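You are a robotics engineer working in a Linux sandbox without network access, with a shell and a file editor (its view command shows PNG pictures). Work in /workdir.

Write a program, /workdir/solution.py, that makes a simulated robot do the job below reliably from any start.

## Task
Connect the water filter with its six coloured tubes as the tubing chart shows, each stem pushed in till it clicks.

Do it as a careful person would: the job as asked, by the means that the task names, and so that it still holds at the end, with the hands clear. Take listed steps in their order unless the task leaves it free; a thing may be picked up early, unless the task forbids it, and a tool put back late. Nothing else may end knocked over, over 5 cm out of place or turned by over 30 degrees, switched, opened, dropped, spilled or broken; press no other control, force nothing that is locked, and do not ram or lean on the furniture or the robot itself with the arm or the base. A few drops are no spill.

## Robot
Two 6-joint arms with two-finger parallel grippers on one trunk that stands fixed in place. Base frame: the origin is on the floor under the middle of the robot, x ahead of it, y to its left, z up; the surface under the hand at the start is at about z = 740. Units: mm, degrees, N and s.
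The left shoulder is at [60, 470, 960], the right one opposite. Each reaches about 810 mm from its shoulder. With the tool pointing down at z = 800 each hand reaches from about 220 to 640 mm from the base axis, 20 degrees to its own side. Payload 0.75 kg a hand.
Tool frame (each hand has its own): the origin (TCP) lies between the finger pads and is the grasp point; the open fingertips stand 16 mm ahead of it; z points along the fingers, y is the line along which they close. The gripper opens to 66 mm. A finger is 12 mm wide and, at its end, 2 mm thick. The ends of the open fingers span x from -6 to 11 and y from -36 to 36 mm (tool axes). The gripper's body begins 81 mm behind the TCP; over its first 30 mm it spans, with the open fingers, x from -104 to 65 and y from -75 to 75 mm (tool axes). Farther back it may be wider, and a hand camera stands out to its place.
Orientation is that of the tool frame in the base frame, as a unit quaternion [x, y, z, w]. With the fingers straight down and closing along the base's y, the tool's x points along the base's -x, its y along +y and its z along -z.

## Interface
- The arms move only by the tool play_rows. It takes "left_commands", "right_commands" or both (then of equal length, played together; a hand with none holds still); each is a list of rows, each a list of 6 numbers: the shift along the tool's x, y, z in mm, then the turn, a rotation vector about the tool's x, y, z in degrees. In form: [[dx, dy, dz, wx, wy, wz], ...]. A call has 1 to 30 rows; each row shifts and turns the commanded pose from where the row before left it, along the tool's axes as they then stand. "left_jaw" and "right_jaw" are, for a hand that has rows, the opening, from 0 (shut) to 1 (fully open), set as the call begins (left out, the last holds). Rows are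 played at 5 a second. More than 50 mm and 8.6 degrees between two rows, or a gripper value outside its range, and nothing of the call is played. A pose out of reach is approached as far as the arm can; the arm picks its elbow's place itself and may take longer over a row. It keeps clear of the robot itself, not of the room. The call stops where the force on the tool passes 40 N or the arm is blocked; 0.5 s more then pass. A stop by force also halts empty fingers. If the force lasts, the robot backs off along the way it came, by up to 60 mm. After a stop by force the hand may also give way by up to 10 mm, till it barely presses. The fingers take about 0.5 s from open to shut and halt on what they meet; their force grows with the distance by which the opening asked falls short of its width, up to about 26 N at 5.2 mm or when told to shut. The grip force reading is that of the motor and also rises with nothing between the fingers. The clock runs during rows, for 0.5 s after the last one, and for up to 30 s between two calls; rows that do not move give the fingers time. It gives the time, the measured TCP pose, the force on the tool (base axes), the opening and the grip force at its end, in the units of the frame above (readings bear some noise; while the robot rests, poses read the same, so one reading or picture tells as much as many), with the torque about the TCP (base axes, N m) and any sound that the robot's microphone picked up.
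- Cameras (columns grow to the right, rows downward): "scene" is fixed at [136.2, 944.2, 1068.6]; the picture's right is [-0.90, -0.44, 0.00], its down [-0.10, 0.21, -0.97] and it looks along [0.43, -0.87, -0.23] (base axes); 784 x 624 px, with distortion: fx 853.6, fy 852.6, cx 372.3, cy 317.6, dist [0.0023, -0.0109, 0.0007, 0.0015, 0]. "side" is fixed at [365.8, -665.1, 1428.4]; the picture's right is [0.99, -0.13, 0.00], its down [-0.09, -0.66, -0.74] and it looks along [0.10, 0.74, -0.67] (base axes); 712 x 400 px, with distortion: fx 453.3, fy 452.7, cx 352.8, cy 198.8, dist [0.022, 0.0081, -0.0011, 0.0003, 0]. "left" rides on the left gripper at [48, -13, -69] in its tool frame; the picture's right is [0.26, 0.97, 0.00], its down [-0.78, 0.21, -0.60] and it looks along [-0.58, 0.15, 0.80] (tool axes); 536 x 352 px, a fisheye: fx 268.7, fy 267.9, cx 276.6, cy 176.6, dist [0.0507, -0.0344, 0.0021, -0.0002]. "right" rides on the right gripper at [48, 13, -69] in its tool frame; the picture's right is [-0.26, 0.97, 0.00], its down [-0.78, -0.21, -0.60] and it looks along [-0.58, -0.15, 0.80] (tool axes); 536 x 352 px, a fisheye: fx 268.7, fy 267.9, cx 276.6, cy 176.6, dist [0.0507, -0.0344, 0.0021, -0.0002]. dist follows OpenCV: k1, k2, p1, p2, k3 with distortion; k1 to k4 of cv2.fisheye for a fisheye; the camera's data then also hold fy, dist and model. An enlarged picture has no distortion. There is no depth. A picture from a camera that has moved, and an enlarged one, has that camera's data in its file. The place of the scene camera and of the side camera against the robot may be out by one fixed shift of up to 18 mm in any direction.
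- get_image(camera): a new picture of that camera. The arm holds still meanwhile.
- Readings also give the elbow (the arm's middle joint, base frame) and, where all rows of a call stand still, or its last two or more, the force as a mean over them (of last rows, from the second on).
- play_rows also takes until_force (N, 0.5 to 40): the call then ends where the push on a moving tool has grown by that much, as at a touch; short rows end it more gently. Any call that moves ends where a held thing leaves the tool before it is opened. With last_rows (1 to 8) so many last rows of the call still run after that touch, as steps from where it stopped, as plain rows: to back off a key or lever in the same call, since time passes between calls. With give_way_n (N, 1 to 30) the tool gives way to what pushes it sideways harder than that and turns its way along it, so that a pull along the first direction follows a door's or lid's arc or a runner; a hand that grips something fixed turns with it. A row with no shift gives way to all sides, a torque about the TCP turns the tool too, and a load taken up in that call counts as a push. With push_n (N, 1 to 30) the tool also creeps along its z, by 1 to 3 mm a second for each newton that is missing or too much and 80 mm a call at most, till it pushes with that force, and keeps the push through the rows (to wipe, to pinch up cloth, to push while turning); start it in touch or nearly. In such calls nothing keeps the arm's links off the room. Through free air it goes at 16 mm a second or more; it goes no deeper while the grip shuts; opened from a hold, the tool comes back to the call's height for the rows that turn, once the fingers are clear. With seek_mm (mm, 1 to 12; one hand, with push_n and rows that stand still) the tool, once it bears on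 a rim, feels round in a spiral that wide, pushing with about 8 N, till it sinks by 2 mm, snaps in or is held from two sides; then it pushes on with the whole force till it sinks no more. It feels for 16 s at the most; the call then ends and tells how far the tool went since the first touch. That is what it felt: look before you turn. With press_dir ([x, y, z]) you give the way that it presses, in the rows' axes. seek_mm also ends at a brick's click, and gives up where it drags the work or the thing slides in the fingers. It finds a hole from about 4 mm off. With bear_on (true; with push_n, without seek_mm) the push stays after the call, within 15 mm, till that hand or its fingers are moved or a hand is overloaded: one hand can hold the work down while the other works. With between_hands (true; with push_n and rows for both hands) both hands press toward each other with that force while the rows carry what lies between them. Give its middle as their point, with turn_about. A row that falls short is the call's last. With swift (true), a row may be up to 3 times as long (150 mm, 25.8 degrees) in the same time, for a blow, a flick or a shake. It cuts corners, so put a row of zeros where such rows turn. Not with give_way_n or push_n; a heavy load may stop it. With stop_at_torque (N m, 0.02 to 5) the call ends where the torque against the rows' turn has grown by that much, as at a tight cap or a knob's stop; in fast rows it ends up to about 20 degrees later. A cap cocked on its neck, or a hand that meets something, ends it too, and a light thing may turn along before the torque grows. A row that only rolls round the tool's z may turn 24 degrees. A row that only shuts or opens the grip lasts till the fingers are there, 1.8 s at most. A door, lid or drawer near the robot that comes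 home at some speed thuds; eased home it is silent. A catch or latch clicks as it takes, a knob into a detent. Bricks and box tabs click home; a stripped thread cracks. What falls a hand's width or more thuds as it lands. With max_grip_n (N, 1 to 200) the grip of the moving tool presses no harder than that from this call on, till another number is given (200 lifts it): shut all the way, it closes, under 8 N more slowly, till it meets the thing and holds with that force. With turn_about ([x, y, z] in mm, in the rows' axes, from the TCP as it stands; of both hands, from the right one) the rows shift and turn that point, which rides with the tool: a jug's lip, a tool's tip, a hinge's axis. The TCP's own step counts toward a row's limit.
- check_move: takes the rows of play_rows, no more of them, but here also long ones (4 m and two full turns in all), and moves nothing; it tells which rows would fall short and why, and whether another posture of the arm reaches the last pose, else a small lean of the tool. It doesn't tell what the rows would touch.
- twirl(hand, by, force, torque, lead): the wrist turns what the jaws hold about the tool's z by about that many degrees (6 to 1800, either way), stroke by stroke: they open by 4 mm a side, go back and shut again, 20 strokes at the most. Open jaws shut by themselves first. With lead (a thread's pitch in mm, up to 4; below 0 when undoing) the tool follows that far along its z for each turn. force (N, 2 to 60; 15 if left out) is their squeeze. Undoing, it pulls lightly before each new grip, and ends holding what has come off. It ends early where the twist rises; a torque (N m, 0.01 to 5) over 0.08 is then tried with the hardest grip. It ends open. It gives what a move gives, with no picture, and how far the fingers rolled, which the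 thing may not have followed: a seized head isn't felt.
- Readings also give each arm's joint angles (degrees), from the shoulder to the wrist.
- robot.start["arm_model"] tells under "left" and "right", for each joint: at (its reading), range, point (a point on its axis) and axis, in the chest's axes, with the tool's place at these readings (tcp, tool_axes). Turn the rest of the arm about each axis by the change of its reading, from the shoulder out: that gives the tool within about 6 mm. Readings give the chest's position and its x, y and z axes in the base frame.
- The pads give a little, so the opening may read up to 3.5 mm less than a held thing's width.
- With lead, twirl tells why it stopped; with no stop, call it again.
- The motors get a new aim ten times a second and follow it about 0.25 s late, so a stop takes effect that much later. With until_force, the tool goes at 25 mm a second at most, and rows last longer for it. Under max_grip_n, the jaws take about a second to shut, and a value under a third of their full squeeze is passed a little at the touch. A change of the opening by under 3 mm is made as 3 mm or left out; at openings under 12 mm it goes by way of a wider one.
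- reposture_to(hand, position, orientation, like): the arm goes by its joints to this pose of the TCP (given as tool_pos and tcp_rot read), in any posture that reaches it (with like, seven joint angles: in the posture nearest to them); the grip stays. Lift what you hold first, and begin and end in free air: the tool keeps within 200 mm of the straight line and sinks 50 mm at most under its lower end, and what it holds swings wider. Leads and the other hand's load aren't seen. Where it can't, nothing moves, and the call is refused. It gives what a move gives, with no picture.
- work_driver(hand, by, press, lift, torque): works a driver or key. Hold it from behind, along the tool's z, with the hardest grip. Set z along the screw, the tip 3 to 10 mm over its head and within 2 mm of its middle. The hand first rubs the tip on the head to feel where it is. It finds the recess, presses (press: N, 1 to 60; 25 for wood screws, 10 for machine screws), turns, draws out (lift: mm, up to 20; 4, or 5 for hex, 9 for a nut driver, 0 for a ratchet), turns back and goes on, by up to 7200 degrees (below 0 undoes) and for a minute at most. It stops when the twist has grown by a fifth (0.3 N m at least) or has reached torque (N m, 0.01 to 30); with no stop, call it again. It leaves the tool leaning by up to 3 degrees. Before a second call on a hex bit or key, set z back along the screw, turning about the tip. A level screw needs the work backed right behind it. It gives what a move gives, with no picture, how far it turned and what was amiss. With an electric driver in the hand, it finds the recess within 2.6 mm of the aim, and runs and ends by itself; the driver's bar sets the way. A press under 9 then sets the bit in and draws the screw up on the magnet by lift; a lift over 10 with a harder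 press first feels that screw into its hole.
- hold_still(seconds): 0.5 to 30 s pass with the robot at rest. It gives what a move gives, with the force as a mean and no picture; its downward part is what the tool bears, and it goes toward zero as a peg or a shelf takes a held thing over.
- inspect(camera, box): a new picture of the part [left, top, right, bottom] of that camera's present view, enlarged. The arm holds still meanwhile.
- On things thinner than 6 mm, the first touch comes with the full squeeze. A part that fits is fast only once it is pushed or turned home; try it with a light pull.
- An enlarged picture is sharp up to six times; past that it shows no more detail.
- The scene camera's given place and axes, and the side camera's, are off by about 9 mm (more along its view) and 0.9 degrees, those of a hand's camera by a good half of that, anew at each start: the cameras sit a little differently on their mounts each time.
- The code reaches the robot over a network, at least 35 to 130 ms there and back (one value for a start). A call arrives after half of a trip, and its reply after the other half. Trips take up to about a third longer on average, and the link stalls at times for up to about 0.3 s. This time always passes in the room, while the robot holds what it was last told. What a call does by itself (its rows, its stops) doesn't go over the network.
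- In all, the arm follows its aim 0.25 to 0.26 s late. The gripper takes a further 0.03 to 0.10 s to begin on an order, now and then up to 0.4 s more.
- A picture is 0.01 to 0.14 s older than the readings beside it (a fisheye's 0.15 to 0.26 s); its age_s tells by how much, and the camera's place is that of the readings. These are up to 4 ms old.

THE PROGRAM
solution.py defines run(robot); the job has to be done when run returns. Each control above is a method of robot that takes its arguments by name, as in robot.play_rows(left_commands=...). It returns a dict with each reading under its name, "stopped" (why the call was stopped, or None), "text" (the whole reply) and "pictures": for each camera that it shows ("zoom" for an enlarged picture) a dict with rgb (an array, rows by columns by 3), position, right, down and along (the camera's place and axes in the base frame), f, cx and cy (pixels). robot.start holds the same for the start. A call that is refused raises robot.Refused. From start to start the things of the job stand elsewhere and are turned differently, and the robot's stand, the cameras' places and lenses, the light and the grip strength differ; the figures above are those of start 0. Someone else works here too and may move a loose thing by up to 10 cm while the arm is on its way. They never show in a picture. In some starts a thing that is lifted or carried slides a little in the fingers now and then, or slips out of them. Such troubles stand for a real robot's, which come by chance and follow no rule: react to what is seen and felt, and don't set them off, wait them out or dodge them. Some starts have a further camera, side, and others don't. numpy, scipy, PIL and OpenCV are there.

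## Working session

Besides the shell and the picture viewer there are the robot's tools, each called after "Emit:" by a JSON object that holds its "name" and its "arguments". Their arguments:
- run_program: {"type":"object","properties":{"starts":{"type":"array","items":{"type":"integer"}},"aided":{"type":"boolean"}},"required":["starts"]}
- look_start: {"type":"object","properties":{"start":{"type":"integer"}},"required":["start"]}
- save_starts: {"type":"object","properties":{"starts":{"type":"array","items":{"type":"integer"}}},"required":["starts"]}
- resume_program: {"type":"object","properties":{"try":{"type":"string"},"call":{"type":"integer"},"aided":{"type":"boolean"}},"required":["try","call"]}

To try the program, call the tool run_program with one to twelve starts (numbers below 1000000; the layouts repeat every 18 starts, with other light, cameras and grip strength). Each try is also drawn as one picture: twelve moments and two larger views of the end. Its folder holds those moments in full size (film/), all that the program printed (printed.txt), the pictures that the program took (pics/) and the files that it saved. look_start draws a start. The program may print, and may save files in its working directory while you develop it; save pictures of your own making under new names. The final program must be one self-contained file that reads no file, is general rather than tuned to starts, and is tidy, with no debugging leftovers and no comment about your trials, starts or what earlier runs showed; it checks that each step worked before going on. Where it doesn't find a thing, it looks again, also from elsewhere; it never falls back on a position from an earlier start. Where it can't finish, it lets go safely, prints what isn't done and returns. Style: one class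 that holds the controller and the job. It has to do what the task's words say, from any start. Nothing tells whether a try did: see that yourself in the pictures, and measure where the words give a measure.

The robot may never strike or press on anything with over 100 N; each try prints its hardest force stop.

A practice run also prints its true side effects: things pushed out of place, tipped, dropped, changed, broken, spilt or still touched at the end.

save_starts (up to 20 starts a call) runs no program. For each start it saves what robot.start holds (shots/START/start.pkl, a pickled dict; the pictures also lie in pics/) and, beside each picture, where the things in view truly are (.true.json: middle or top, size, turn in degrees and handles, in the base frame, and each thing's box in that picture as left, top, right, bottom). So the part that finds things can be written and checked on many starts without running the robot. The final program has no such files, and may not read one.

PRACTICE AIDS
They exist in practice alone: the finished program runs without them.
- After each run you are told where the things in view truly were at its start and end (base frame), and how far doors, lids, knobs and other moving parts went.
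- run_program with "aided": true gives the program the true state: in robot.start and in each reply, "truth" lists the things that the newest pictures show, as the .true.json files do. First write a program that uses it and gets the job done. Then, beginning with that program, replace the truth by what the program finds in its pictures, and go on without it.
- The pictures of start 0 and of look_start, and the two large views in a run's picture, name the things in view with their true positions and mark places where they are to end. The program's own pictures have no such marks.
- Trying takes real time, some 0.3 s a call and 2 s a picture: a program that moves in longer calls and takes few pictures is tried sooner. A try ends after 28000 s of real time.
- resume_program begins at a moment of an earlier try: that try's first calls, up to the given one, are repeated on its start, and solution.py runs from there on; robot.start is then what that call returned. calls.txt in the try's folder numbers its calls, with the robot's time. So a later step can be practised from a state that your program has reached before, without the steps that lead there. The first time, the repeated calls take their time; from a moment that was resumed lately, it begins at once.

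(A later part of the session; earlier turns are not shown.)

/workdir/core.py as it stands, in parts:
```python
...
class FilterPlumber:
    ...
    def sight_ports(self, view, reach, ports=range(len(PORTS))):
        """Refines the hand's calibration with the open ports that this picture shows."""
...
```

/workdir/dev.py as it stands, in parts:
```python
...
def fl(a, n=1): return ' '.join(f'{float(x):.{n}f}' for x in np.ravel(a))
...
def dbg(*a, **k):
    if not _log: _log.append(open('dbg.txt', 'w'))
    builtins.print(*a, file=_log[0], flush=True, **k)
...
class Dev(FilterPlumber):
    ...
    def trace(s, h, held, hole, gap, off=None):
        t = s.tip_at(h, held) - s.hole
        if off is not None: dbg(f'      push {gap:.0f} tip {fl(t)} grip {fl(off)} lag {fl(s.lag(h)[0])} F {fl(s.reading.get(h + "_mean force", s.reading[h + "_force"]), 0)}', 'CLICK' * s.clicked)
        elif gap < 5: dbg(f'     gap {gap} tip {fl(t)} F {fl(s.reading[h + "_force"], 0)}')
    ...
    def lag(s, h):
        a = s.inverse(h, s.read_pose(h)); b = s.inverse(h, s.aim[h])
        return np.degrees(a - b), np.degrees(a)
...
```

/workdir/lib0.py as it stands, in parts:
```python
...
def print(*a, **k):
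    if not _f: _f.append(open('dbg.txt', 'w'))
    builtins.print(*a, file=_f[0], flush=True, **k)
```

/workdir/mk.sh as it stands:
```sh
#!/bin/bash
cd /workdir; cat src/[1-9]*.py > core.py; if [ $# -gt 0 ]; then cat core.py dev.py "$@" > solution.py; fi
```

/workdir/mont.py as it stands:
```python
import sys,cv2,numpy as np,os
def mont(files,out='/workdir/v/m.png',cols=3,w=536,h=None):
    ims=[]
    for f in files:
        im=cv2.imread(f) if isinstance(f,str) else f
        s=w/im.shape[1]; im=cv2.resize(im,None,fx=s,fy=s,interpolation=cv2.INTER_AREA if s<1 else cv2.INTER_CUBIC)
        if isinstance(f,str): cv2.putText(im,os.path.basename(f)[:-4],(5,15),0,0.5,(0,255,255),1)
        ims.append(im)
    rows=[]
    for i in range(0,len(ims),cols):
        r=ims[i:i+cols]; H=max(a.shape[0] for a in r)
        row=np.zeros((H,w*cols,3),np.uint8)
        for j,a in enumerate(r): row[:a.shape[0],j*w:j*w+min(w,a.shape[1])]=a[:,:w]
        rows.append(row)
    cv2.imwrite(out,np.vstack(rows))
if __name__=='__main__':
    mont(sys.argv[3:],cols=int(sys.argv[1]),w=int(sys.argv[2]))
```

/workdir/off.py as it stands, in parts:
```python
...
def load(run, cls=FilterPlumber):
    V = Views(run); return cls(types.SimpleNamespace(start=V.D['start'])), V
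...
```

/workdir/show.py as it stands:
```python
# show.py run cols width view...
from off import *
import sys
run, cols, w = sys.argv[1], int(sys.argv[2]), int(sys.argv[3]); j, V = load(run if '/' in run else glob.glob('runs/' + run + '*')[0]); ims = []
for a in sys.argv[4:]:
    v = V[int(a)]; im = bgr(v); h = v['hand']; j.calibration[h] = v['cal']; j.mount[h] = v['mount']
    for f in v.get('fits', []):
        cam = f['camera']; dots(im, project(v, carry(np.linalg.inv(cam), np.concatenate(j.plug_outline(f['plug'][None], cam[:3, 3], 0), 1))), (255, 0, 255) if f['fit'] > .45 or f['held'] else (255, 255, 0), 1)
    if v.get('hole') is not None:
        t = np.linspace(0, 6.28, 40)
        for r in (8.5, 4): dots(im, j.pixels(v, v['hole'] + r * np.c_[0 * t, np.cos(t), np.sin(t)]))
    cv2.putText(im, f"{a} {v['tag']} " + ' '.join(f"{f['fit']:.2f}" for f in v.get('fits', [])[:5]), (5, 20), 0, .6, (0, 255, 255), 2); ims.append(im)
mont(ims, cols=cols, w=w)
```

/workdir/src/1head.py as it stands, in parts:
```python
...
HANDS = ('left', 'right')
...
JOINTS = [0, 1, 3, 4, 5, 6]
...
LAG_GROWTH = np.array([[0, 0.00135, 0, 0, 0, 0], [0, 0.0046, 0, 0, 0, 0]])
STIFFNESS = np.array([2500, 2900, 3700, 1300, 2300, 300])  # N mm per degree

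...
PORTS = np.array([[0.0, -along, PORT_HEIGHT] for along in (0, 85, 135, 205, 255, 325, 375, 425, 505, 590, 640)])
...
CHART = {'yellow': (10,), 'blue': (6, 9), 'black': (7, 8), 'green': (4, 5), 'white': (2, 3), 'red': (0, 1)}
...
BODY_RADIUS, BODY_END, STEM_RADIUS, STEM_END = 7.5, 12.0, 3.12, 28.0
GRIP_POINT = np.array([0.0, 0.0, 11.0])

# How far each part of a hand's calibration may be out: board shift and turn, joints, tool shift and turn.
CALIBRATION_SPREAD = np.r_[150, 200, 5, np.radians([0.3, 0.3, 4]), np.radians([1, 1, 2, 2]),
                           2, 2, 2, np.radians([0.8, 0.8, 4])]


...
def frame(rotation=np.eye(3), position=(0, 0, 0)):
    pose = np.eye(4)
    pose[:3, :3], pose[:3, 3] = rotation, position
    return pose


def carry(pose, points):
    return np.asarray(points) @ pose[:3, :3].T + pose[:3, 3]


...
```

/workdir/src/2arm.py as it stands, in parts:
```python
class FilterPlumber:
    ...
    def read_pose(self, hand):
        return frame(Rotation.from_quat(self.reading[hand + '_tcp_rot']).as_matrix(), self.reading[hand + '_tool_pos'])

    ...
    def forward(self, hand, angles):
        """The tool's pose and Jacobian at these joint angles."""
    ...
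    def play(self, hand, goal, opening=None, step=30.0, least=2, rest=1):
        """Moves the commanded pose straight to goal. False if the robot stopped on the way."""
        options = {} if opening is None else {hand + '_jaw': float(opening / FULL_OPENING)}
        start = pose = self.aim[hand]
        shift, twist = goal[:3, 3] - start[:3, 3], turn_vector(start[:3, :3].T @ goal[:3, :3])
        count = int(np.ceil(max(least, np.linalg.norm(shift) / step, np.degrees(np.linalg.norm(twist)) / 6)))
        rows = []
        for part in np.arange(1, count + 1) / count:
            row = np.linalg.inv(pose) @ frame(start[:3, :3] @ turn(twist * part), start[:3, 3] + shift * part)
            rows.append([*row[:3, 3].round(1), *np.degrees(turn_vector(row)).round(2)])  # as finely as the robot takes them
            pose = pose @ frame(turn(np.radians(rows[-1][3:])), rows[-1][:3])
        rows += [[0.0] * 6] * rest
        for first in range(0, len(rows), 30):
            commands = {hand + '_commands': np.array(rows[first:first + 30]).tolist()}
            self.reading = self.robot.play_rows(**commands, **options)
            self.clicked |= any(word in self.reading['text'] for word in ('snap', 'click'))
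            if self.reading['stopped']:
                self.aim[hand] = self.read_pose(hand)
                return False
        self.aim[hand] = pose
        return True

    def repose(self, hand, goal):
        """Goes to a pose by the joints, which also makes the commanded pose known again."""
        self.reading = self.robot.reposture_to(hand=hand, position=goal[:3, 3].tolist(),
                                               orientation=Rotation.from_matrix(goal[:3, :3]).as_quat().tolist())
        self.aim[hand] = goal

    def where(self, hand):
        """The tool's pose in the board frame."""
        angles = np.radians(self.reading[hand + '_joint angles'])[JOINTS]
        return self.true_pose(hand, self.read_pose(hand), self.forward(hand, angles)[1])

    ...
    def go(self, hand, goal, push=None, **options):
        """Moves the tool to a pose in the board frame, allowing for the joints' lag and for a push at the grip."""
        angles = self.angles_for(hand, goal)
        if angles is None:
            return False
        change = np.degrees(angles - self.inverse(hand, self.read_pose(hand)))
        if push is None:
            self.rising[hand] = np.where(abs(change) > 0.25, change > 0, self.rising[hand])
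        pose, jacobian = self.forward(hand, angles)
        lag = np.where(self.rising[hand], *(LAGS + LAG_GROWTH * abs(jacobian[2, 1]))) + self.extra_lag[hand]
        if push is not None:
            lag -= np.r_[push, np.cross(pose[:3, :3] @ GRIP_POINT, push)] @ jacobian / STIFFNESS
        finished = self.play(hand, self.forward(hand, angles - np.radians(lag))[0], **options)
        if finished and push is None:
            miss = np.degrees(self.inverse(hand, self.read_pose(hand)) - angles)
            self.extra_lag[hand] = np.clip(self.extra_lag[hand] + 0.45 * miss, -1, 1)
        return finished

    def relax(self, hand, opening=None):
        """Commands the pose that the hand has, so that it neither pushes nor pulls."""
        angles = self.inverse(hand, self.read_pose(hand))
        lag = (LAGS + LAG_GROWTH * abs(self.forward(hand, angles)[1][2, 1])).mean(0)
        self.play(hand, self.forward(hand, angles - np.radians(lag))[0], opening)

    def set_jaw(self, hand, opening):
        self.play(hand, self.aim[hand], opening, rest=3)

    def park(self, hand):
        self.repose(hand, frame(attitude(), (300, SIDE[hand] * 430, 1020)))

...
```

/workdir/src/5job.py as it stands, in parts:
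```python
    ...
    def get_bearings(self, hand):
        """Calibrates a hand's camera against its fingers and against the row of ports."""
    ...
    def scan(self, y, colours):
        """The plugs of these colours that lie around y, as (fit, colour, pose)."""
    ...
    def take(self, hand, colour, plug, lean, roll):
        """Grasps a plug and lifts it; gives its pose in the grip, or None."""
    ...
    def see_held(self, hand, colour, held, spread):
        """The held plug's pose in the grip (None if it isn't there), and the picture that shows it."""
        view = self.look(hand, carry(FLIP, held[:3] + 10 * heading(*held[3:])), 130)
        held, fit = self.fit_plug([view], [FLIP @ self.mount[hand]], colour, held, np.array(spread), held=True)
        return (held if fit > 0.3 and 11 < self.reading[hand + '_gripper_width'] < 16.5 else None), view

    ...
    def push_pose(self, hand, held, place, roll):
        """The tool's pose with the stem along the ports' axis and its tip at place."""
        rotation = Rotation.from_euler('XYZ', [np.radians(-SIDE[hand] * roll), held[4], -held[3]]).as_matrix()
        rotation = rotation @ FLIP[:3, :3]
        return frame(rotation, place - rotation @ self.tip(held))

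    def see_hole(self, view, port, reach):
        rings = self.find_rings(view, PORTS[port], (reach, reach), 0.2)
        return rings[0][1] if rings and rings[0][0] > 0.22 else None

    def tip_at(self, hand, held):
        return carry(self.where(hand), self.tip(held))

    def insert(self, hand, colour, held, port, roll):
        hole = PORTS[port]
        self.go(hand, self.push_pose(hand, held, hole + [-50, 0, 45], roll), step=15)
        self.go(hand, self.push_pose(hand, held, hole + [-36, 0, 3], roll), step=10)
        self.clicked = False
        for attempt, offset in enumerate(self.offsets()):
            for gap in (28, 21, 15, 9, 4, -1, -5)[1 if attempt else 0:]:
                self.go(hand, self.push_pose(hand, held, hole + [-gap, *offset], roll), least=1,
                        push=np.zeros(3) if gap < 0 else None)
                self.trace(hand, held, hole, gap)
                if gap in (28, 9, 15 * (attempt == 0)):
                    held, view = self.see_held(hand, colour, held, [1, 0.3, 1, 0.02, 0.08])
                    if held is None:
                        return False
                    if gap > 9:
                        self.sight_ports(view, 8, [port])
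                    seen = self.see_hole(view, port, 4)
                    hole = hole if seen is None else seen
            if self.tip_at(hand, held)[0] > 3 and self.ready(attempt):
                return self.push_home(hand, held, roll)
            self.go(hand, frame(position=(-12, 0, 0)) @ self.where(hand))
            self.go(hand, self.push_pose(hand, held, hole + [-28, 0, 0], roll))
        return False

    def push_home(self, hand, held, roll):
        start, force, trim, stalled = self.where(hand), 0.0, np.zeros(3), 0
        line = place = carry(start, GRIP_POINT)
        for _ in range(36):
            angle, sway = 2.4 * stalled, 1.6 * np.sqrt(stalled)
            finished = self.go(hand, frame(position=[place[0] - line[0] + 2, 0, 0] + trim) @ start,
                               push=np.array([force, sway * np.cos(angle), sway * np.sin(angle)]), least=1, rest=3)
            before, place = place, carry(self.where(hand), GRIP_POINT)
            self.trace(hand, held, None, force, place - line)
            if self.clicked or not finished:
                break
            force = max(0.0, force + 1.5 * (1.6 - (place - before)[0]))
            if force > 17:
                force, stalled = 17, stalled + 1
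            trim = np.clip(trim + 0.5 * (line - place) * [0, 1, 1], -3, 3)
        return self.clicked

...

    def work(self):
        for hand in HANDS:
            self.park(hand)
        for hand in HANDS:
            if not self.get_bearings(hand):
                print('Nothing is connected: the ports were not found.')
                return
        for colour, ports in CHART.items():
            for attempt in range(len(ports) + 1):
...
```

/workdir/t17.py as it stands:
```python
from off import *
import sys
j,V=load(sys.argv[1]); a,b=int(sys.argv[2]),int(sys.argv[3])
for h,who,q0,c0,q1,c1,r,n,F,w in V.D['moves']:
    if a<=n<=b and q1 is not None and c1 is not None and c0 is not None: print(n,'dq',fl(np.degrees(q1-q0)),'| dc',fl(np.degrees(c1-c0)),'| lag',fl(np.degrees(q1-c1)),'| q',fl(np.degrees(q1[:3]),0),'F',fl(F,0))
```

View /workdir/v/m.png

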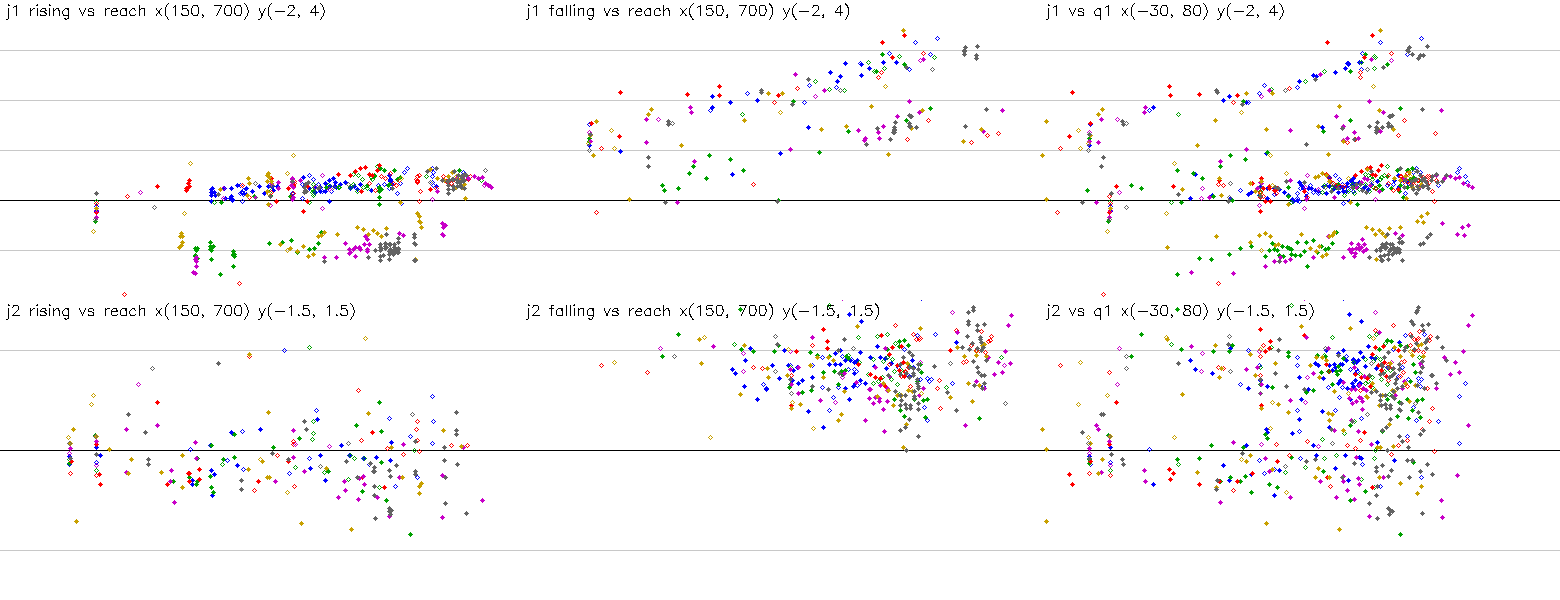

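```bash
cd /workdir; python3 -c "
from off import *
for run in ('022_start5','022_start4','022_start3','022_start2','020_start7'):
    j,V=load('runs/'+run)
    for n,c in enumerate(V.D['calls']):
        if c[2].get('stopped'):
            if run=='022_start5': print(c[2]['text'][640:]); print(list(c[2]))
            print(run,n+1,c[2]['stopped'][:20], c[2]['stopped'][120:])
"; python3 t17.py runs/022_start5 125 137;  python3 t17.py runs/022_start4 95 104
```

```text
t_elbow: [10.1, -477.9, 1262.1]
left joints allow a turn about the tool's z of: [200.0, -140.0]
chest position: [-0.4, 0.4, 959.9]
chest axes: [[1.0, 0.0, 0.0004], [0.0, 1.0, -0.0002], [-0.0004, 0.0002, 1.0]]
stops so far: 1, the hardest at 40 N
stopped in row 3 (left hand): the force on the tool passed its limit at 40 N (the readings are from after the stop); the commanded pose is now the measured one
['stopped', 'text', 't', 'left_tool_pos', 'left_tcp_rot', 'left_force', 'left_mean force', 'left_torque', 'left_gripper_width', 'left_gripper_force', 'left_joint angles', 'left_elbow', 'right_tool_pos', 'right_tcp_rot', 'right_force', 'right_mean force', 'right_torque', 'right_gripper_width', 'right_gripper_force', 'right_joint angles', 'right_elbow', "left joints allow a turn about the tool's z of", 'chest position', 'chest axes', 'stops so far', 'stopped in row 3 (left hand)', 'truth']
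022_start5 128 stopped in row 3 (le  commanded pose is now the measured one
022_start4 97 stopped in row 3 (le  commanded pose is now the measured one
022_start4 139 stopped in row 2 (le  commanded pose is now the measured one
022_start4 183 stopped in row 3 (le  commanded pose is now the measured one
022_start3 89 stopped in row 3 (le  commanded pose is now the measured one
022_start3 146 stopped in row 4 (le  commanded pose is now the measured one
022_start2 98 stopped in row 4 (ri e commanded pose is now the measured one
022_start2 183 stopped in row 2 (ri e commanded pose is now the measured one
020_start7 145 stopped in row 3 (le  commanded pose is now the measured one
125 dq 0.08 0.04 -0.14 -0.41 0.06 0.43 | dc -0.38 -0.06 -0.20 -0.11 -0.15 -0.01 | lag 1.09 0.85 0.52 -0.02 1.36 0.36 | q 35 58 50 F -24 12 4
126 dq -0.12 0.06 -0.04 0.38 0.01 -0.31 | dc -0.36 -0.03 -0.24 -0.12 -0.11 -0.00 | lag 1.33 0.95 0.70 0.47 1.50 0.06 | q 35 58 50 F -29 14 6
127 dq -0.03 -0.02 0.10 0.09 -0.22 -0.13 | dc -0.33 -0.01 -0.28 -0.11 -0.07 0.02 | lag 1.64 0.93 1.09 0.68 1.35 -0.08 | q 35 58 50 F -21 9 5
128 dq 0.04 -0.05 0.08 -0.21 -0.08 0.13 | dc -0.33 0.01 -0.30 -0.11 -0.05 0.00 | lag 2.00 0.87 1.47 0.58 1.31 0.04 | q 35 58 50 F 3 -0 4
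129 dq -0.04 0.03 -0.10 0.12 0.22 -0.28 | dc -0.00 -1.87 -0.31 -0.05 -0.03 -0.05 | lag -0.04 1.90 0.21 0.17 0.24 -0.23 | q 35 58 50 F 5 -4 -8
130 dq 0.00 -0.38 0.17 0.18 -0.20 0.03 | dc 0.00 0.00 0.00 0.00 0.00 0.00 | lag -0.03 1.51 0.39 0.34 0.03 -0.20 | q 35 58 50 F 7 -4 -6
131 dq -0.87 -6.71 4.42 0.63 0.69 -0.91 | dc -0.93 -7.01 5.45 0.84 0.63 -1.03 | lag 0.03 1.81 -0.64 0.13 0.09 -0.07 | q 34 51 55 F 17 -13 -4
132 dq 1.82 -11.28 5.24 -2.31 4.25 4.20 | dc 2.08 -10.95 5.15 -2.05 4.15 4.12 | lag -0.25 1.48 -0.53 -0.12 0.20 -0.01 | q 36 40 60 F 16 -11 -2
133 dq -26.46 -60.79 69.41 -19.22 -3.96 -22.96 | dc -25.93 -59.27 68.73 -21.01 -3.17 -21.83 | lag -0.78 -0.05 0.17 1.67 -0.61 -1.15 | q 9 -21 129 F 9 -3 -1
135 dq 49.71 41.66 -50.27 -16.42 19.41 52.68 | dc 48.91 42.83 -51.21 -14.24 19.53 51.27 | lag 0.02 -1.23 1.11 -0.51 -0.72 0.26 | q 59 21 79 F -6 12 -3
137 dq -18.58 21.85 -21.22 11.69 -4.20 -33.40 | dc -18.60 21.83 -20.94 11.22 -4.81 -33.03 | lag 0.04 -1.22 0.84 -0.04 -0.12 -0.12 | q 41 42 58 F -10 8 1
95 dq -0.08 0.11 -0.20 0.21 0.20 -0.31 | dc -0.34 0.03 -0.28 -0.08 -0.00 -0.04 | lag 2.77 1.22 1.76 1.43 0.90 -0.27 | q 44 52 62 F -27 9 -2
96 dq -0.03 0.03 -0.06 0.01 0.04 -0.03 | dc -0.36 0.01 -0.26 -0.10 -0.04 -0.02 | lag 3.09 1.24 1.98 1.56 0.97 -0.29 | q 44 52 62 F -25 5 0
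97 dq 0.11 0.13 -0.37 -0.32 0.31 0.36 | dc -0.02 -0.26 -0.40 0.01 -0.11 0.02 | lag 3.23 1.63 2.02 1.22 1.38 0.06 | q 44 53 62 F 2 -3 2
98 dq -0.02 -0.07 0.08 0.07 0.00 -0.18 | dc 0.00 -1.87 -0.32 -0.05 -0.02 -0.05 | lag -0.02 1.80 0.40 0.12 0.03 -0.13 | q 44 52 62 F 9 -9 -9
99 dq 0.01 -0.31 0.12 -0.00 -0.15 0.02 | dc 0.00 0.00 0.00 0.00 0.00 0.00 | lag -0.01 1.48 0.53 0.11 -0.13 -0.11 | q 44 52 62 F 8 -9 -7
100 dq -0.48 -7.31 5.63 0.34 -0.07 -0.80 | dc -0.44 -7.24 6.12 0.23 -0.24 -0.63 | lag -0.04 1.41 0.04 0.21 0.03 -0.28 | q 44 45 67 F 17 -15 -3
101 dq 2.56 -10.71 3.79 -3.25 4.92 5.35 | dc 2.64 -10.47 3.62 -2.71 5.61 4.77 | lag -0.11 1.17 0.20 -0.34 -0.65 0.31 | q 46 34 71 F 14 -14 -2
102 dq -18.04 -62.67 64.05 -17.07 12.21 -14.29 | dc -17.61 -61.52 64.25 -18.44 12.51 -13.11 | lag -0.55 0.01 0.01 1.03 -0.96 -0.88 | q 28 -29 135 F 9 -5 1
104 dq -18.89 25.44 -4.19 10.40 -18.39 -28.42 | dc -19.68 26.41 -5.28 9.81 -18.61 -28.53 | lag 0.23 -0.96 1.11 1.63 -0.76 -0.78 | q 9 -3 131 F -11 0 2
```

```bash
cd /workdir
python3 - <<'E'
import re
s=open('src/2arm.py').read()
s=s.replace("""            if self.reading['stopped']:
                self.aim[hand] = self.read_pose(hand)
                return False
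""","""            if self.reading['stopped']:
                self.aim[hand] = self.holding_aim(hand)
                return False
""")
a=s.index("    def relax("); b=s.index("    def set_jaw")
s=s[:a]+'''    def holding_aim(self, hand):
        """The command under which the hand stays where it is, neither pushing nor pulling."""
        angles = np.radians(self.reading[hand + '_joint angles'])[JOINTS]
        pose, jacobian = self.forward(hand, angles)
        lifted = self.forward(hand, angles - np.radians(SAG * abs(jacobian[2, 1])))[0]
        return self.read_pose(hand) @ np.linalg.inv(pose) @ lifted

'''+s[b:]
s=s.replace("""                                               orientation=Rotation.from_matrix(goal[:3, :3]).as_quat().tolist())
        self.aim[hand] = goal
""","""                                               orientation=Rotation.from_matrix(goal[:3, :3]).as_quat().tolist(),
                                               like=self.reading[hand + '_joint angles'])
        self.aim[hand], self.extra_lag[hand] = goal, np.zeros(6)
""").replace("0.45 * miss, -1, 1)","0.45 * miss, -1.5, 1.5)")
open('src/2arm.py','w').write(s)
s=open('src/1head.py').read()
s=s.replace("STIFFNESS =","SAG = np.array([0, 0.0025, 0.0003, 0, 0, 0])  # degrees per mm of reach\nSTIFFNESS =")
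s=s.replace("GRIP_POINT = np.array([0.0, 0.0, 11.0])\n","""GRIP_POINT = np.array([0.0, 0.0, 11.0])

# Offsets of the aim, sideways and upward, for successive approaches to a port, and the forces that follow.
AIMS = ((0, 0), (0, 0), (0, 0.8), (0, -0.8), (0.8, 0), (-0.8, 0), (0, 1.6), (0, -1.6))
PUSHES = (1, 2, 3, 5, 7, 9, 12, 17, 22, 27, 32)
""")
open('src/1head.py','w').write(s)
s=open('src/5job.py').read()
a=s.index("    def insert("); b=s.index("    def work(")
s=s[:a]+'''    def insert(self, hand, colour, held, port, roll):
        """Brings the held stem into the port, aiming anew after each miss, and pushes it home."""
        hole, touch = PORTS[port], 0.7
        self.go(hand, self.push_pose(hand, held, hole + [-50, 0, 45], roll), step=15)
        self.go(hand, self.push_pose(hand, held, hole + [-36, 0, 3], roll), step=10)
        for attempt, aim in enumerate(AIMS):
            for gap in (28, 21, 15, 9, 4, -1, -5):
                sight = hole - (self.push_pose(hand, held, hole, roll) @ self.mount[hand])[:3, 3]
                mouth = hole + touch * sight / sight[0]
                if not self.go(hand, self.push_pose(hand, held, mouth + [-gap, *aim], roll), least=1,
                               push=np.zeros(3) if gap < 0 else None):
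                    return False
                self.trace(hand, held, hole, gap)
                if gap in (28, 9) or gap == 15 and attempt == 0:
                    held, view = self.see_held(hand, colour, held, [1, 0.3, 1, 0.02, 0.08])
                    if held is None:
                        return False
                    if gap > 9 and attempt == 0:
                        self.sight_ports(view, 8, [port])
                    seen = self.see_hole(view, port, 4)
                    hole = hole if seen is None else seen
            depth = self.tip_at(hand, held)[0]
            if depth > touch + 2.2:
                return self.push_home(hand, held)
            touch = np.clip(0.4 * touch + 0.6 * (depth - 0.3), -1.5, 2.5)
            self.go(hand, frame(position=(-12, 0, 0)) @ self.where(hand))
            self.go(hand, self.push_pose(hand, held, hole + [-35, 0, 1], roll))
        return False

    def push_home(self, hand, held):
        """Pushes along the port's axis, ever more firmly, till the stem clicks or turns out to be hindered."""
        start, trim, self.clicked = self.where(hand), np.zeros(3), False
        line = place = carry(start, GRIP_POINT)
        for force in PUSHES:
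            self.go(hand, frame(position=[place[0] - line[0] + 2, 0, 0] + trim) @ start,
                    push=np.array([force, 0, 0]), step=50, least=1, rest=2)
            place = carry(self.where(hand), GRIP_POINT)
            self.trace(hand, held, None, force, place - line)
            if self.clicked or force >= 12 and not 8.5 < self.tip_at(hand, held)[0] < 19:
                break
            trim = np.clip(trim + 0.5 * (line - place) * [0, 1, 1], -3, 3)
        return self.clicked

    def let_go(self, hand):
        self.play(hand, self.holding_aim(hand))
        self.set_jaw(hand, 24)
        self.go(hand, self.where(hand) @ frame(position=(0, 0, -30)), step=10)
        self.go(hand, frame(position=(-30, 0, 70)) @ self.where(hand))
        self.repose(hand, frame(position=(0, 0, 20)) @ self.read_pose(hand))

'''+s[b:]
open('src/5job.py','w').write(s)
E
cat > e8.py <<'E'
class Exp(Dev):
    def truths(s, colour, tag):
        s.robot.get_image(camera='scene')
        dbg('   truth', tag, [(fl(x['centre'], 0), x.get('yaw'), x.get('tilt')) for x in s.robot.truth or [] if x['name'].startswith(colour)])
    def work(s):
        for hand in HANDS: s.park(hand)
        for hand in HANDS: s.get_bearings(hand)
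        for colour, port, y, lead in (('yellow', 10, -650, 0), ('black', 8, -480, -1), ('black', 7, -430, 1), ('green', 4, -350, 1), ('green', 5, -330, -1), ('white', 3, 0, -1), ('white', 2, -100, 1)):
            found = sorted(s.scan(y, [colour]), key=lambda a: -a[0])[:2 - sum(p in s.seated for p in CHART[colour]) - (colour == 'yellow')]
            if not found: continue
            plug = max(found, key=lambda a: lead * a[2][1])[2]
            plan = s.plan(plug, port)
            if plan is None: continue
            _, hand, lean, r1, r2 = plan; lean = max(lean, 18)
            held = s.take(hand, colour, plug, lean, r1)
            if held is not None and port in (8, 4, 3):
                pose = s.where(hand); s.truths(colour, 70)
                for up in (30, 60, 90, 130):
                    s.go(hand, frame(position=(0, 0, up)) @ pose, step=15); s.truths(colour, 70 + up)
                held = s.see_held(hand, colour, held, [1, .3, 1, .02, .15])[0]
            if held is not None and s.insert(hand, colour, held, port, r2): s.seated.add(port)
            s.let_go(hand); s.truths(colour, 'end')
        s.park(s.active)
E
./mk.sh e8.py
```

```text
(no output)
```

Emit:
{"name": "run_program", "arguments": {"starts": [4,5], "aided": true}}

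```text
start 4: the program ran to its end; ended at 516 s after 505 calls; force stops 3, the hardest at 40 N; side effects: none; picture: runs/023_start4/film.png
truly, at the start (base frame, mm): red tube middle [369.0, 299.0, 744.0]; red stem plug middle [474.0, 284.0, 747.0], turned -122.0 degrees; red stem plug middle [438.0, 226.0, 747.0], turned -122.0 degrees; white tube middle [304.0, 388.0, 744.0]; white stem plug middle [405.0, 413.0, 747.0], turned -96.0 degrees; white stem plug middle [398.0, 345.0, 747.0], turned -96.0 degrees; green tube middle [374.0, 55.0, 744.0]; green stem plug middle [478.0, 40.0, 747.0], turned -119.0 degrees; green stem plug middle [445.0, -19.0, 747.0], turned -119.0 degrees; blue tube middle [277.0, 139.0, 744.0]; blue stem plug middle [389.0, 176.0, 747.0], turned -89.0 degrees; blue stem plug middle [391.0, 108.0, 747.0], turned -89.0 degrees; black tube middle [334.0, -210.0, 744.0]; black stem plug middle [404.0, -134.0, 747.0], turned -62.0 degrees; black stem plug middle [436.0, -194.0, 747.0], turned -62.0 degrees; yellow tube middle [381.0, -329.0, 752.0]
truly, at the end (base frame, mm): red tube middle [369.0, 297.0, 744.0]; red stem plug middle [476.0, 285.0, 747.0], turned -119.0 degrees; red stem plug middle [439.0, 227.0, 747.0], turned -119.0 degrees; white tube middle [383.0, 206.0, 754.0]; white stem plug middle [482.0, 240.0, 749.0], turned -93.0 degrees; white stem plug middle [479.0, 167.0, 748.0], turned -93.0 degrees; green tube middle [413.0, 82.0, 757.0]; green stem plug middle [517.0, 115.0, 785.0], turned -90.0 degrees; green stem plug middle [503.0, 28.0, 748.0], turned -102.0 degrees; blue tube middle [276.0, 141.0, 744.0]; blue stem plug middle [387.0, 188.0, 747.0], turned -83.0 degrees; blue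 stem plug middle [391.0, 108.0, 747.0], turned -89.0 degrees; black tube middle [418.0, -95.0, 772.0]; black stem plug middle [512.0, -54.0, 785.0], turned -91.0 degrees; black stem plug middle [517.0, -135.0, 785.0], turned -90.0 degrees; yellow tube middle [420.0, -313.0, 765.0]
seated 3 missing [0, 1, 2, 3, 5, 6, 7, 9]

start 5: the program ran to its end; ended at 340 s after 300 calls; force stops 1, the hardest at 40 N; side effects: none; picture: runs/023_start5/film.png
truly, at the start (base frame, mm): red tube middle [331.0, 371.0, 744.0]; red stem plug middle [431.0, 345.0, 747.0], turned -124.0 degrees; red stem plug middle [393.0, 288.0, 747.0], turned -124.0 degrees; white tube middle [248.0, 399.0, 745.0]; white stem plug middle [352.0, 435.0, 747.0], turned -89.0 degrees; white stem plug middle [339.0, 345.0, 748.0], turned -100.0 degrees; green tube middle [421.0, 85.0, 744.0]; green stem plug middle [524.0, 98.0, 747.0], turned -102.0 degrees; green stem plug middle [511.0, 31.0, 747.0], turned -102.0 degrees; blue tube middle [379.0, 123.0, 746.0]; blue stem plug middle [462.0, 203.0, 748.0], turned -60.0 degrees; blue stem plug middle [474.0, 179.0, 748.0], turned -45.0 degrees; black tube middle [314.0, 4.0, 744.0]; black stem plug middle [413.0, 20.0, 747.0], turned -100.0 degrees; black stem plug middle [410.0, -28.0, 747.0], turned -91.0 degrees; yellow tube middle [439.0, -278.0, 752.0]
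truly, at the end (base frame, mm): red tube middle [331.0, 371.0, 744.0]; red stem plug middle [431.0, 345.0, 747.0], turned -124.0 degrees; red stem plug middle [393.0, 288.0, 747.0], turned -124.0 degrees; white tube middle [248.0, 399.0, 745.0]; white stem plug middle [352.0, 435.0, 747.0], turned -89.0 degrees; white stem plug middle [339.0, 345.0, 748.0], turned -100.0 degrees; green tube middle [470.0, 129.0, 773.0]; green stem plug middle [566.0, 165.0, 785.0], turned -90.0 degrees; green stem plug middle [567.0, 95.0, 785.0], turned -89.0 degrees; blue tube middle [376.0, 122.0, 744.0]; blue stem plug middle [460.0, 202.0, 747.0], turned -61.0 degrees; blue stem plug middle [476.0, 173.0, 747.0], turned -47.0 degrees; black tube middle [470.0, -44.0, 773.0]; black stem plug middle [567.0, -5.0, 785.0], turned -89.0 degrees; black stem plug middle [567.0, -85.0, 785.0], turned -90.0 degrees; yellow tube middle [470.0, -260.0, 764.0]
seated 5 missing [0, 1, 2, 3, 6, 9]
```

```bash
cd /workdir; cat > brief.sh <<'E'
#!/bin/bash
grep -v "^  v.*\(scan\|take\)\|hole\|gap 4\|plan" $1/dbg.txt | sed 's/ lag.* F/ F/; s/: the force on.*//; s/ grip .* F/ F/' | cut -c1-170 | awk '/ held /{h=$0; next} /gap -1/{print h} /push [1235] /&&!/CLICK/{next} {print}'
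E
chmod +x brief.sh; ./brief.sh runs/023_start4
```

```text
fingers left 0.75 3.5 -0.8 -5.8
cal left 30 0.33 0.77 515.2 380.6 734.9 | -0.1 -0.0 -1.1 1.1 -0.3 -3.8 1.1 | 5.4 0.2 -1.2 0.1 0.3 -0.1
fingers right 0.79 -8.2 -2.5 -3.1
cal right 27 0.34 1.39 523.8 371.3 736.7 | 0.2 0.0 -0.2 0.4 -0.2 0.9 -2.5 | 3.5 -0.8 -2.2 0.9 0.3 1.0
TAKE right yellow -99.7 -631.8 7.7 18.0 0.0 call 45
INSERT right yellow 10 call 57
  v28 held yellow -0.7 0.0 -11.4 0.5 -18.6 fit 0.45 tip -25.9 0.3 20.4 w 13.8
     gap -1 tip 0.7 -1.2 -1.7 F -14 -5 3
     gap -5 tip 0.8 -0.6 -3.1 F -19 -8 4
  v30 held yellow -0.3 -0.0 -12.3 0.2 -17.9 fit 0.44 tip -26.3 0.1 20.9 w 13.8
     gap -1 tip 1.3 -0.8 -0.4 F -12 -4 1
     gap -5 tip 5.4 0.1 -0.8 F -13 -7 4
      push 7 tip 11.7 0.5 -1.1 F -20 -4 5 
      push 9 tip 12.4 0.5 -1.2 F -26 -7 5 
      push 12 tip 14.7 0.5 -1.2 F -31 -8 5 
      push 17 tip 17.6 0.6 -1.3 F -35 -8 2 CLICK
RESULT yellow 10 True call 88
   truth end [('420 -313 765', None, None)]
TAKE right black -90.7 -569.3 6.9 18.0 0.0 call 96
   truth 70 [('321 -204 771', None, None), ('401 -132 748', -64.0, 89), ('413 -190 818', -62.0, 91)]
   truth 100 [('317 -207 798', None, None), ('388 -134 748', -52.0, 76), ('413 -188 849', -61.0, 91)]
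   truth 130 [('315 -212 820', None, None), ('378 -136 750', -39.0, 67), ('413 -189 879', -62.0, 91)]
   truth 160 [('313 -214 844', None, None), ('364 -141 753', -24.0, 56), ('412 -189 909', -62.0, 91)]
   truth 200 [('309 -223 874', None, None), ('336 -156 757', 0.0, 41), ('411 -190 948', -61.0, 91)]
INSERT right black 8 call 118
  v38 held black 1.3 -0.4 -10.4 0.6 -19.7 fit 0.42 tip -27.7 -0.1 19.9 w 13.8
     gap -1 tip 1.9 0.5 -0.7 F -13 -10 2
     gap -5 tip 5.2 0.1 -2.0 F -14 -10 3
      push 7 tip 11.4 0.3 -2.1 F -23 -12 2 
      push 9 tip 12.0 0.4 -2.1 F -19 -5 3 
      push 12 tip 12.7 0.5 -2.0 F -24 -9 -0 
      push 17 tip 17.5 0.3 -1.4 F -26 -7 -3 CLICK
RESULT black 8 True call 138
   truth end [('408 -106 757', None, None), ('485 -28 748', -67.0, 90), ('517 -135 785', -90.0, 90)]
TAKE right black -41.4 -401.8 7.4 18.0 0.0 call 146
INSERT right black 7 call 158
  v45 held black -1.1 -0.1 -9.6 0.4 -18.5 fit 0.52 tip -25.5 0.1 18.5 w 14.5
     gap -1 tip 1.9 0.7 -0.5 F -15 -14 2
     gap -5 tip 2.0 0.9 -0.8 F -19 -16 5
  v47 held black -1.0 -0.1 -9.6 0.1 -17.9 fit 0.49 tip -25.6 -0.1 18.2 w 14.5
     gap -1 tip 1.9 0.1 -1.2 F -14 -13 3
     gap -5 tip 2.3 1.1 -3.1 F -20 -16 6
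  v49 held black -1.6 -0.1 -8.6 -0.4 -12.1 fit 0.48 tip -25.8 -0.3 14.5 w 14.1
     gap -1 tip 1.4 0.7 -0.8 F -18 -15 4
     gap -5 tip 1.7 1.3 -2.7 F -24 -21 5
  v51 held black -2.2 -0.4 -8.2 0.5 -6.1 fit 0.42 tip -25.7 -0.1 11.2 w 13.8
     gap -1 tip 0.4 0.9 -2.7 F -18 -14 2
     gap -5 tip 0.1 2.6 -3.6 F -23 -17 2
  v53 held black -1.7 -0.2 -9.0 0.5 -5.5 fit 0.40 tip -26.1 0.0 11.7 w 13.8
     gap -1 tip 1.5 0.1 0.2 F -17 -14 1
     gap -5 tip 4.5 0.3 -0.4 F -20 -16 2
      push 7 tip 11.4 0.7 -0.9 F -28 -17 0 
      push 9 tip 11.8 0.8 -1.0 F -23 -8 1 
      push 12 tip 11.9 1.0 -1.0 F -32 -14 -0 
      push 17 tip 12.0 0.8 -1.0 F -18 4 1 
   STOP 223 stopped in row 3 (right hand)
      push 22 tip 12.0 0.2 -0.5 F -30 -1 1 
      push 27 tip 12.7 1.6 -1.3 F -30 1 3 
      push 32 tip 12.8 1.9 -1.3 F -35 0 2 
RESULT black 7 False call 225
   STOP 226 stopped in row 2 (right hand)
   truth end [('418 -95 772', None, None), ('512 -54 785', -91.0, 91), ('517 -135 785', -90.0, 91)]
TAKE left green -46.8 -327.8 7.5 18.0 0.0 call 234
   truth 70 [('356 54 769', None, None), ('452 40 813', -119.0, 90), ('433 -19 748', -118.0, 88)]
   truth 100 [('351 58 791', None, None), ('449 42 840', -119.0, 90), ('423 -17 748', -129.0, 78)]
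   truth 130 [('351 60 815', None, None), ('451 40 871', -119.0, 90), ('415 -14 750', -140.0, 67)]
   truth 160 [('349 62 840', None, None), ('449 39 902', -119.0, 90), ('403 -8 753', -153.0, 56)]
   truth 200 [('346 68 869', None, None), ('449 40 942', -119.0, 90), ('382 2 757', -174.0, 41)]
INSERT left green 4 call 256
  v61 held green -1.4 0.3 -10.8 -0.7 -17.8 fit 0.41 tip -25.3 -0.0 19.4 w 13.8
     gap -1 tip 2.6 -0.4 -1.0 F -14 12 2
     gap -5 tip 2.8 -0.2 -1.3 F -21 16 5
  v63 held green -1.7 0.2 -10.3 0.2 -17.4 fit 0.47 tip -25.0 0.3 18.6 w 13.8
     gap -1 tip 1.6 -0.9 -1.5 F -16 13 2
     gap -5 tip 1.8 -0.9 -1.6 F -21 15 5
  v65 held green -1.6 0.2 -10.4 0.2 -17.0 fit 0.49 tip -25.2 0.3 18.6 w 13.8
     gap -1 tip 2.5 -0.2 -0.7 F -15 12 2
     gap -5 tip 2.8 0.0 -1.1 F -22 17 5
  v67 held green -1.5 0.3 -10.7 0.2 -15.9 fit 0.47 tip -25.4 0.3 18.4 w 13.8
     gap -1 tip 1.4 -0.8 -3.0 F -16 14 2
     gap -5 tip 1.5 -2.7 -4.7 F -21 15 4
  v69 held green -1.4 0.3 -10.9 0.1 -15.6 fit 0.47 tip -25.5 0.3 18.5 w 13.8
     gap -1 tip 2.0 1.3 -0.0 F -14 12 3
     gap -5 tip 4.6 0.5 -0.6 F -14 11 0
      push 7 tip 8.7 0.6 -0.9 F -20 10 0 
      push 9 tip 11.4 0.6 -1.0 F -25 13 -1 
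      push 12 tip 12.8 0.7 -0.9 F -21 7 0 
      push 17 tip 15.9 1.1 -1.0 F -35 15 -2 
   STOP 321 stopped in row 3 (left hand)
      push 22 tip 17.6 0.4 -1.3 F -39 14 -2 CLICK
RESULT green 4 True call 321
   truth end [('410 83 758', None, None), ('517 115 785', -89.0, 89), ('493 15 748', -110.0, 89)]
TAKE left green -31.2 -352.1 7.4 18.0 0.0 call 329
INSERT left green 5 call 341
  v76 held green 1.4 0.3 -11.5 -0.0 -17.3 fit 0.55 tip -28.1 0.3 19.8 w 13.9
     gap -1 tip 1.5 0.1 -1.4 F -14 13 2
     gap -5 tip 2.8 -0.1 -1.7 F -18 15 4
  v78 held green 1.4 0.4 -11.6 0.1 -14.7 fit 0.53 tip -28.5 0.4 18.8 w 13.9
     gap -1 tip 1.2 0.2 -2.3 F -14 14 2
     gap -5 tip 2.6 -0.8 -2.5 F -22 18 4
  v80 held green 1.4 0.4 -11.6 0.5 -13.6 fit 0.55 tip -28.6 0.6 18.2 w 13.9
     gap -1 tip 2.6 -0.7 -0.7 F -17 16 2
     gap -5 tip 2.8 -0.8 -1.8 F -23 20 6
  v82 held green 1.2 0.3 -11.3 0.7 -10.8 fit 0.51 tip -28.7 0.6 16.5 w 13.8
     gap -1 tip 1.7 -0.2 -3.8 F -2 0 7
     gap -5 tip 1.7 -0.2 -4.0 F -26 21 5
  v84 held green 1.3 0.3 -11.5 0.8 -9.3 fit 0.52 tip -28.9 0.7 16.0 w 13.8
     gap -1 tip 2.3 0.0 -1.2 F -16 15 1
     gap -5 tip 3.0 -0.2 -1.7 F -23 20 5
  v86 held green 1.3 0.3 -11.5 0.9 -7.9 fit 0.49 tip -29.0 0.7 15.4 w 13.8
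     gap -1 tip 2.2 -0.5 -2.6 F -21 18 5
     gap -5 tip 2.1 -0.9 -3.6 F -27 23 6
  v88 held green 1.2 0.2 -11.4 1.3 -4.8 fit 0.50 tip -29.1 0.9 13.7 w 13.8
     gap -1 tip 2.0 -0.3 -0.4 F -18 16 2
     gap -5 tip 2.8 -0.7 -2.2 F -25 21 4
  v90 held green 0.9 0.3 -10.9 0.7 -1.3 fit 0.48 tip -28.9 0.6 11.5 w 13.8
     gap -1 tip 1.1 -2.5 -5.0 F -22 18 3
     gap -5 tip 1.0 -3.7 -5.8 F -24 19 3
RESULT green 5 False call 432
   truth end [('413 82 757', None, None), ('517 115 785', -90.0, 91), ('503 28 748', -102.0, 89)]
TAKE left white -127.6 -22.4 7.7 18.0 0.0 call 440
   truth 70 [('283 387 768', None, None), ('388 415 748', -93.0, 89), ('370 344 811', -96.0, 89)]
   truth 100 [('276 384 793', None, None), ('377 417 748', -82.0, 78), ('367 343 840', -96.0, 89)]
   truth 130 [('275 381 814', None, None), ('369 417 750', -71.0, 70), ('369 342 869', -96.0, 89)]
   truth 160 [('272 379 839', None, None), ('356 416 753', -58.0, 58), ('369 342 900', -96.0, 89)]
   truth 200 [('267 376 869', None, None), ('332 414 756', -39.0, 43), ('369 343 940', -96.0, 89)]
INSERT left white 3 call 462
RESULT white 3 False call 471
   truth end [('361 198 747', None, None), ('379 315 750', -28.0, 87), ('475 219 748', -57.0, 90)]
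TAKE left white -143.0 -60.1 7.7 18.0 0.0 call 479
INSERT left white 2 call 491
RESULT white 2 False call 498
   truth end [('383 206 754', None, None), ('482 240 749', -93.0, 77), ('479 167 748', -93.0, 90)]
```

```bash
cd /workdir; ./brief.sh runs/023_start5 | grep -v "truth [0-9]\|push [79] " | cut -c1-120; grep "held white" runs/023_start4/dbg.txt; python3 show.py runs/023_start4 4 390 $(grep "held white" runs/023_start4/dbg.txt | awk '{print substr($1,2)}' | head -7) 53
```

```text
fingers left 0.65 -3.5 7.1 6.5
cal left 29 0.12 0.22 573.3 432.5 741.0 | 0.1 0.0 -1.1 0.2 -0.6 -3.6 0.2 | 3.2 -0.1 -0.0 -0.3 0.3 0.4
fingers right 0.73 9.2 -4.1 -8.0
cal right 33 0.31 1.33 573.8 414.2 737.1 | -0.1 0.0 0.6 0.1 0.4 -1.7 0.2 | 5.5 -1.0 -0.2 -0.5 0.2 -4.9
TAKE right yellow -76.6 -637.0 7.6 18.0 0.0 call 45
INSERT right yellow 10 call 57
  v28 held yellow 0.5 -0.1 -11.2 -0.2 -19.6 fit 0.35 tip -26.9 -0.2 20.6 w 13.6
     gap -1 tip -2.8 -2.5 -3.5 F -10 -5 4
     gap -5 tip 1.8 -1.7 -3.5 F -14 -7 2
  v30 held yellow -0.0 -0.1 -10.6 -0.1 -19.6 fit 0.36 tip -26.4 -0.1 20.0 w 13.6
     gap -1 tip 2.5 -0.1 -0.6 F -10 -6 2
     gap -5 tip 5.6 0.2 -1.0 F -16 -9 4
      push 12 tip 14.9 0.1 -1.1 F -28 -8 2 
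      push 17 tip 17.4 0.1 -1.1 F -37 -9 0 CLICK
RESULT yellow 10 True call 88
   truth end [('470 -260 764', None, None)]
TAKE right black -167.2 -448.5 7.1 18.0 0.0 call 96
INSERT right black 8 call 118
  v38 held black -0.3 -0.3 -11.4 0.1 -17.6 fit 0.50 tip -26.4 -0.2 19.9 w 13.6
     gap -1 tip 1.8 0.3 -1.3 F -15 -10 3
     gap -5 tip 3.4 0.4 -1.5 F -20 -14 4
      push 12 tip 16.3 -0.5 -1.1 F -28 -12 0 
   STOP 138 stopped in row 3 (right hand)
      push 17 tip 17.8 0.1 -1.6 F -37 -16 2 CLICK
RESULT black 8 True call 138
   truth end [('426 -83 756', None, None), ('373 41 748', 4.0, 90), ('567 -85 785', -90.0, 90)]
TAKE right black -197.3 -387.6 7.4 18.0 0.0 call 147
INSERT right black 7 call 160
  v45 held black 0.8 0.0 -10.7 0.1 -18.6 fit 0.46 tip -27.4 0.1 19.7 w 14.3
     gap -1 tip 2.0 0.3 -0.7 F -14 -9 4
     gap -5 tip 4.7 0.7 -0.3 F -15 -10 5
RESULT black 7 True call 178
   truth end [('470 -44 773', None, None), ('567 -5 785', -89.0, 90), ('567 -85 785', -90.0, 90)]
TAKE left green -53.9 -320.1 7.2 18.0 0.0 call 187
INSERT left green 4 call 209
  v53 held green 0.4 0.2 -10.9 -0.2 -18.0 fit 0.43 tip -27.0 0.1 19.5 w 13.6
     gap -1 tip 0.1 -2.3 5.8 F -5 3 -3
     gap -5 tip 1.4 -4.3 10.4 F -19 10 -1
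  v55 held green 0.5 0.2 -10.8 -0.3 -18.0 fit 0.45 tip -27.1 0.0 19.5 w 13.6
     gap -1 tip 1.2 0.5 -0.6 F -13 8 2
     gap -5 tip 5.0 -0.2 -0.6 F -14 9 3
      push 12 tip 16.9 -0.0 -0.5 F -23 7 -1 CLICK
RESULT green 4 True call 239
   truth end [('453 135 760', None, None), ('566 165 785', -90.0, 90), ('517 43 748', -124.0, 88)]
TAKE left green -59.5 -373.6 7.2 18.0 0.0 call 247
INSERT left green 5 call 259
  v62 held green -2.5 0.2 -11.9 -0.6 -21.4 fit 0.50 tip -23.6 -0.0 22.1 w 13.9
     gap -1 tip 2.0 -0.2 -0.7 F -15 11 2
     gap -5 tip 2.2 -0.4 -0.9 F -22 15 7
  v64 held green -2.3 0.3 -12.5 -0.7 -19.6 fit 0.51 tip -24.1 0.0 21.9 w 13.6
     gap -1 tip 2.8 0.1 -0.7 F -13 10 1
     gap -5 tip 5.4 -0.1 -0.7 F -17 12 3
      push 12 tip 17.0 -0.2 -0.8 F -28 10 1 CLICK
RESULT green 5 True call 289
   truth end [('470 129 773', None, None), ('566 165 785', -90.0, 90), ('567 95 785', -89.0, 90)]
  v94 held white -3.7 0.2 -14.5 -0.2 -20.4 fit 0.44 tip -22.5 0.1 24.2 w 13.8
  v95 held white -3.9 0.2 -14.5 -0.3 -19.4 fit 0.42 tip -22.5 0.1 23.8 w 13.8
  v96 held white -3.8 0.0 -14.1 -0.4 -19.9 fit 0.33 tip -22.5 -0.2 23.7 w 13.8
  v97 held white -3.9 -0.2 -13.3 0.5 -21.0 fit 0.30 tip -22.2 0.0 23.3 w 13.8
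  v98 held white -2.7 -0.2 -13.3 0.8 -23.7 fit 0.26 tip -22.9 0.1 24.6 w 13.8
  v102 held white 0.9 0.1 -9.7 1.3 -22.0 fit 0.44 tip -26.9 0.6 20.1 w 14.1
  v103 held white 1.0 0.0 -9.7 1.1 -22.0 fit 0.33 tip -27.0 0.5 20.2 w 14.1
  v104 held white 1.2 0.0 -9.9 0.7 -19.4 fit 0.26 tip -27.6 0.4 19.2 w 13.9
```

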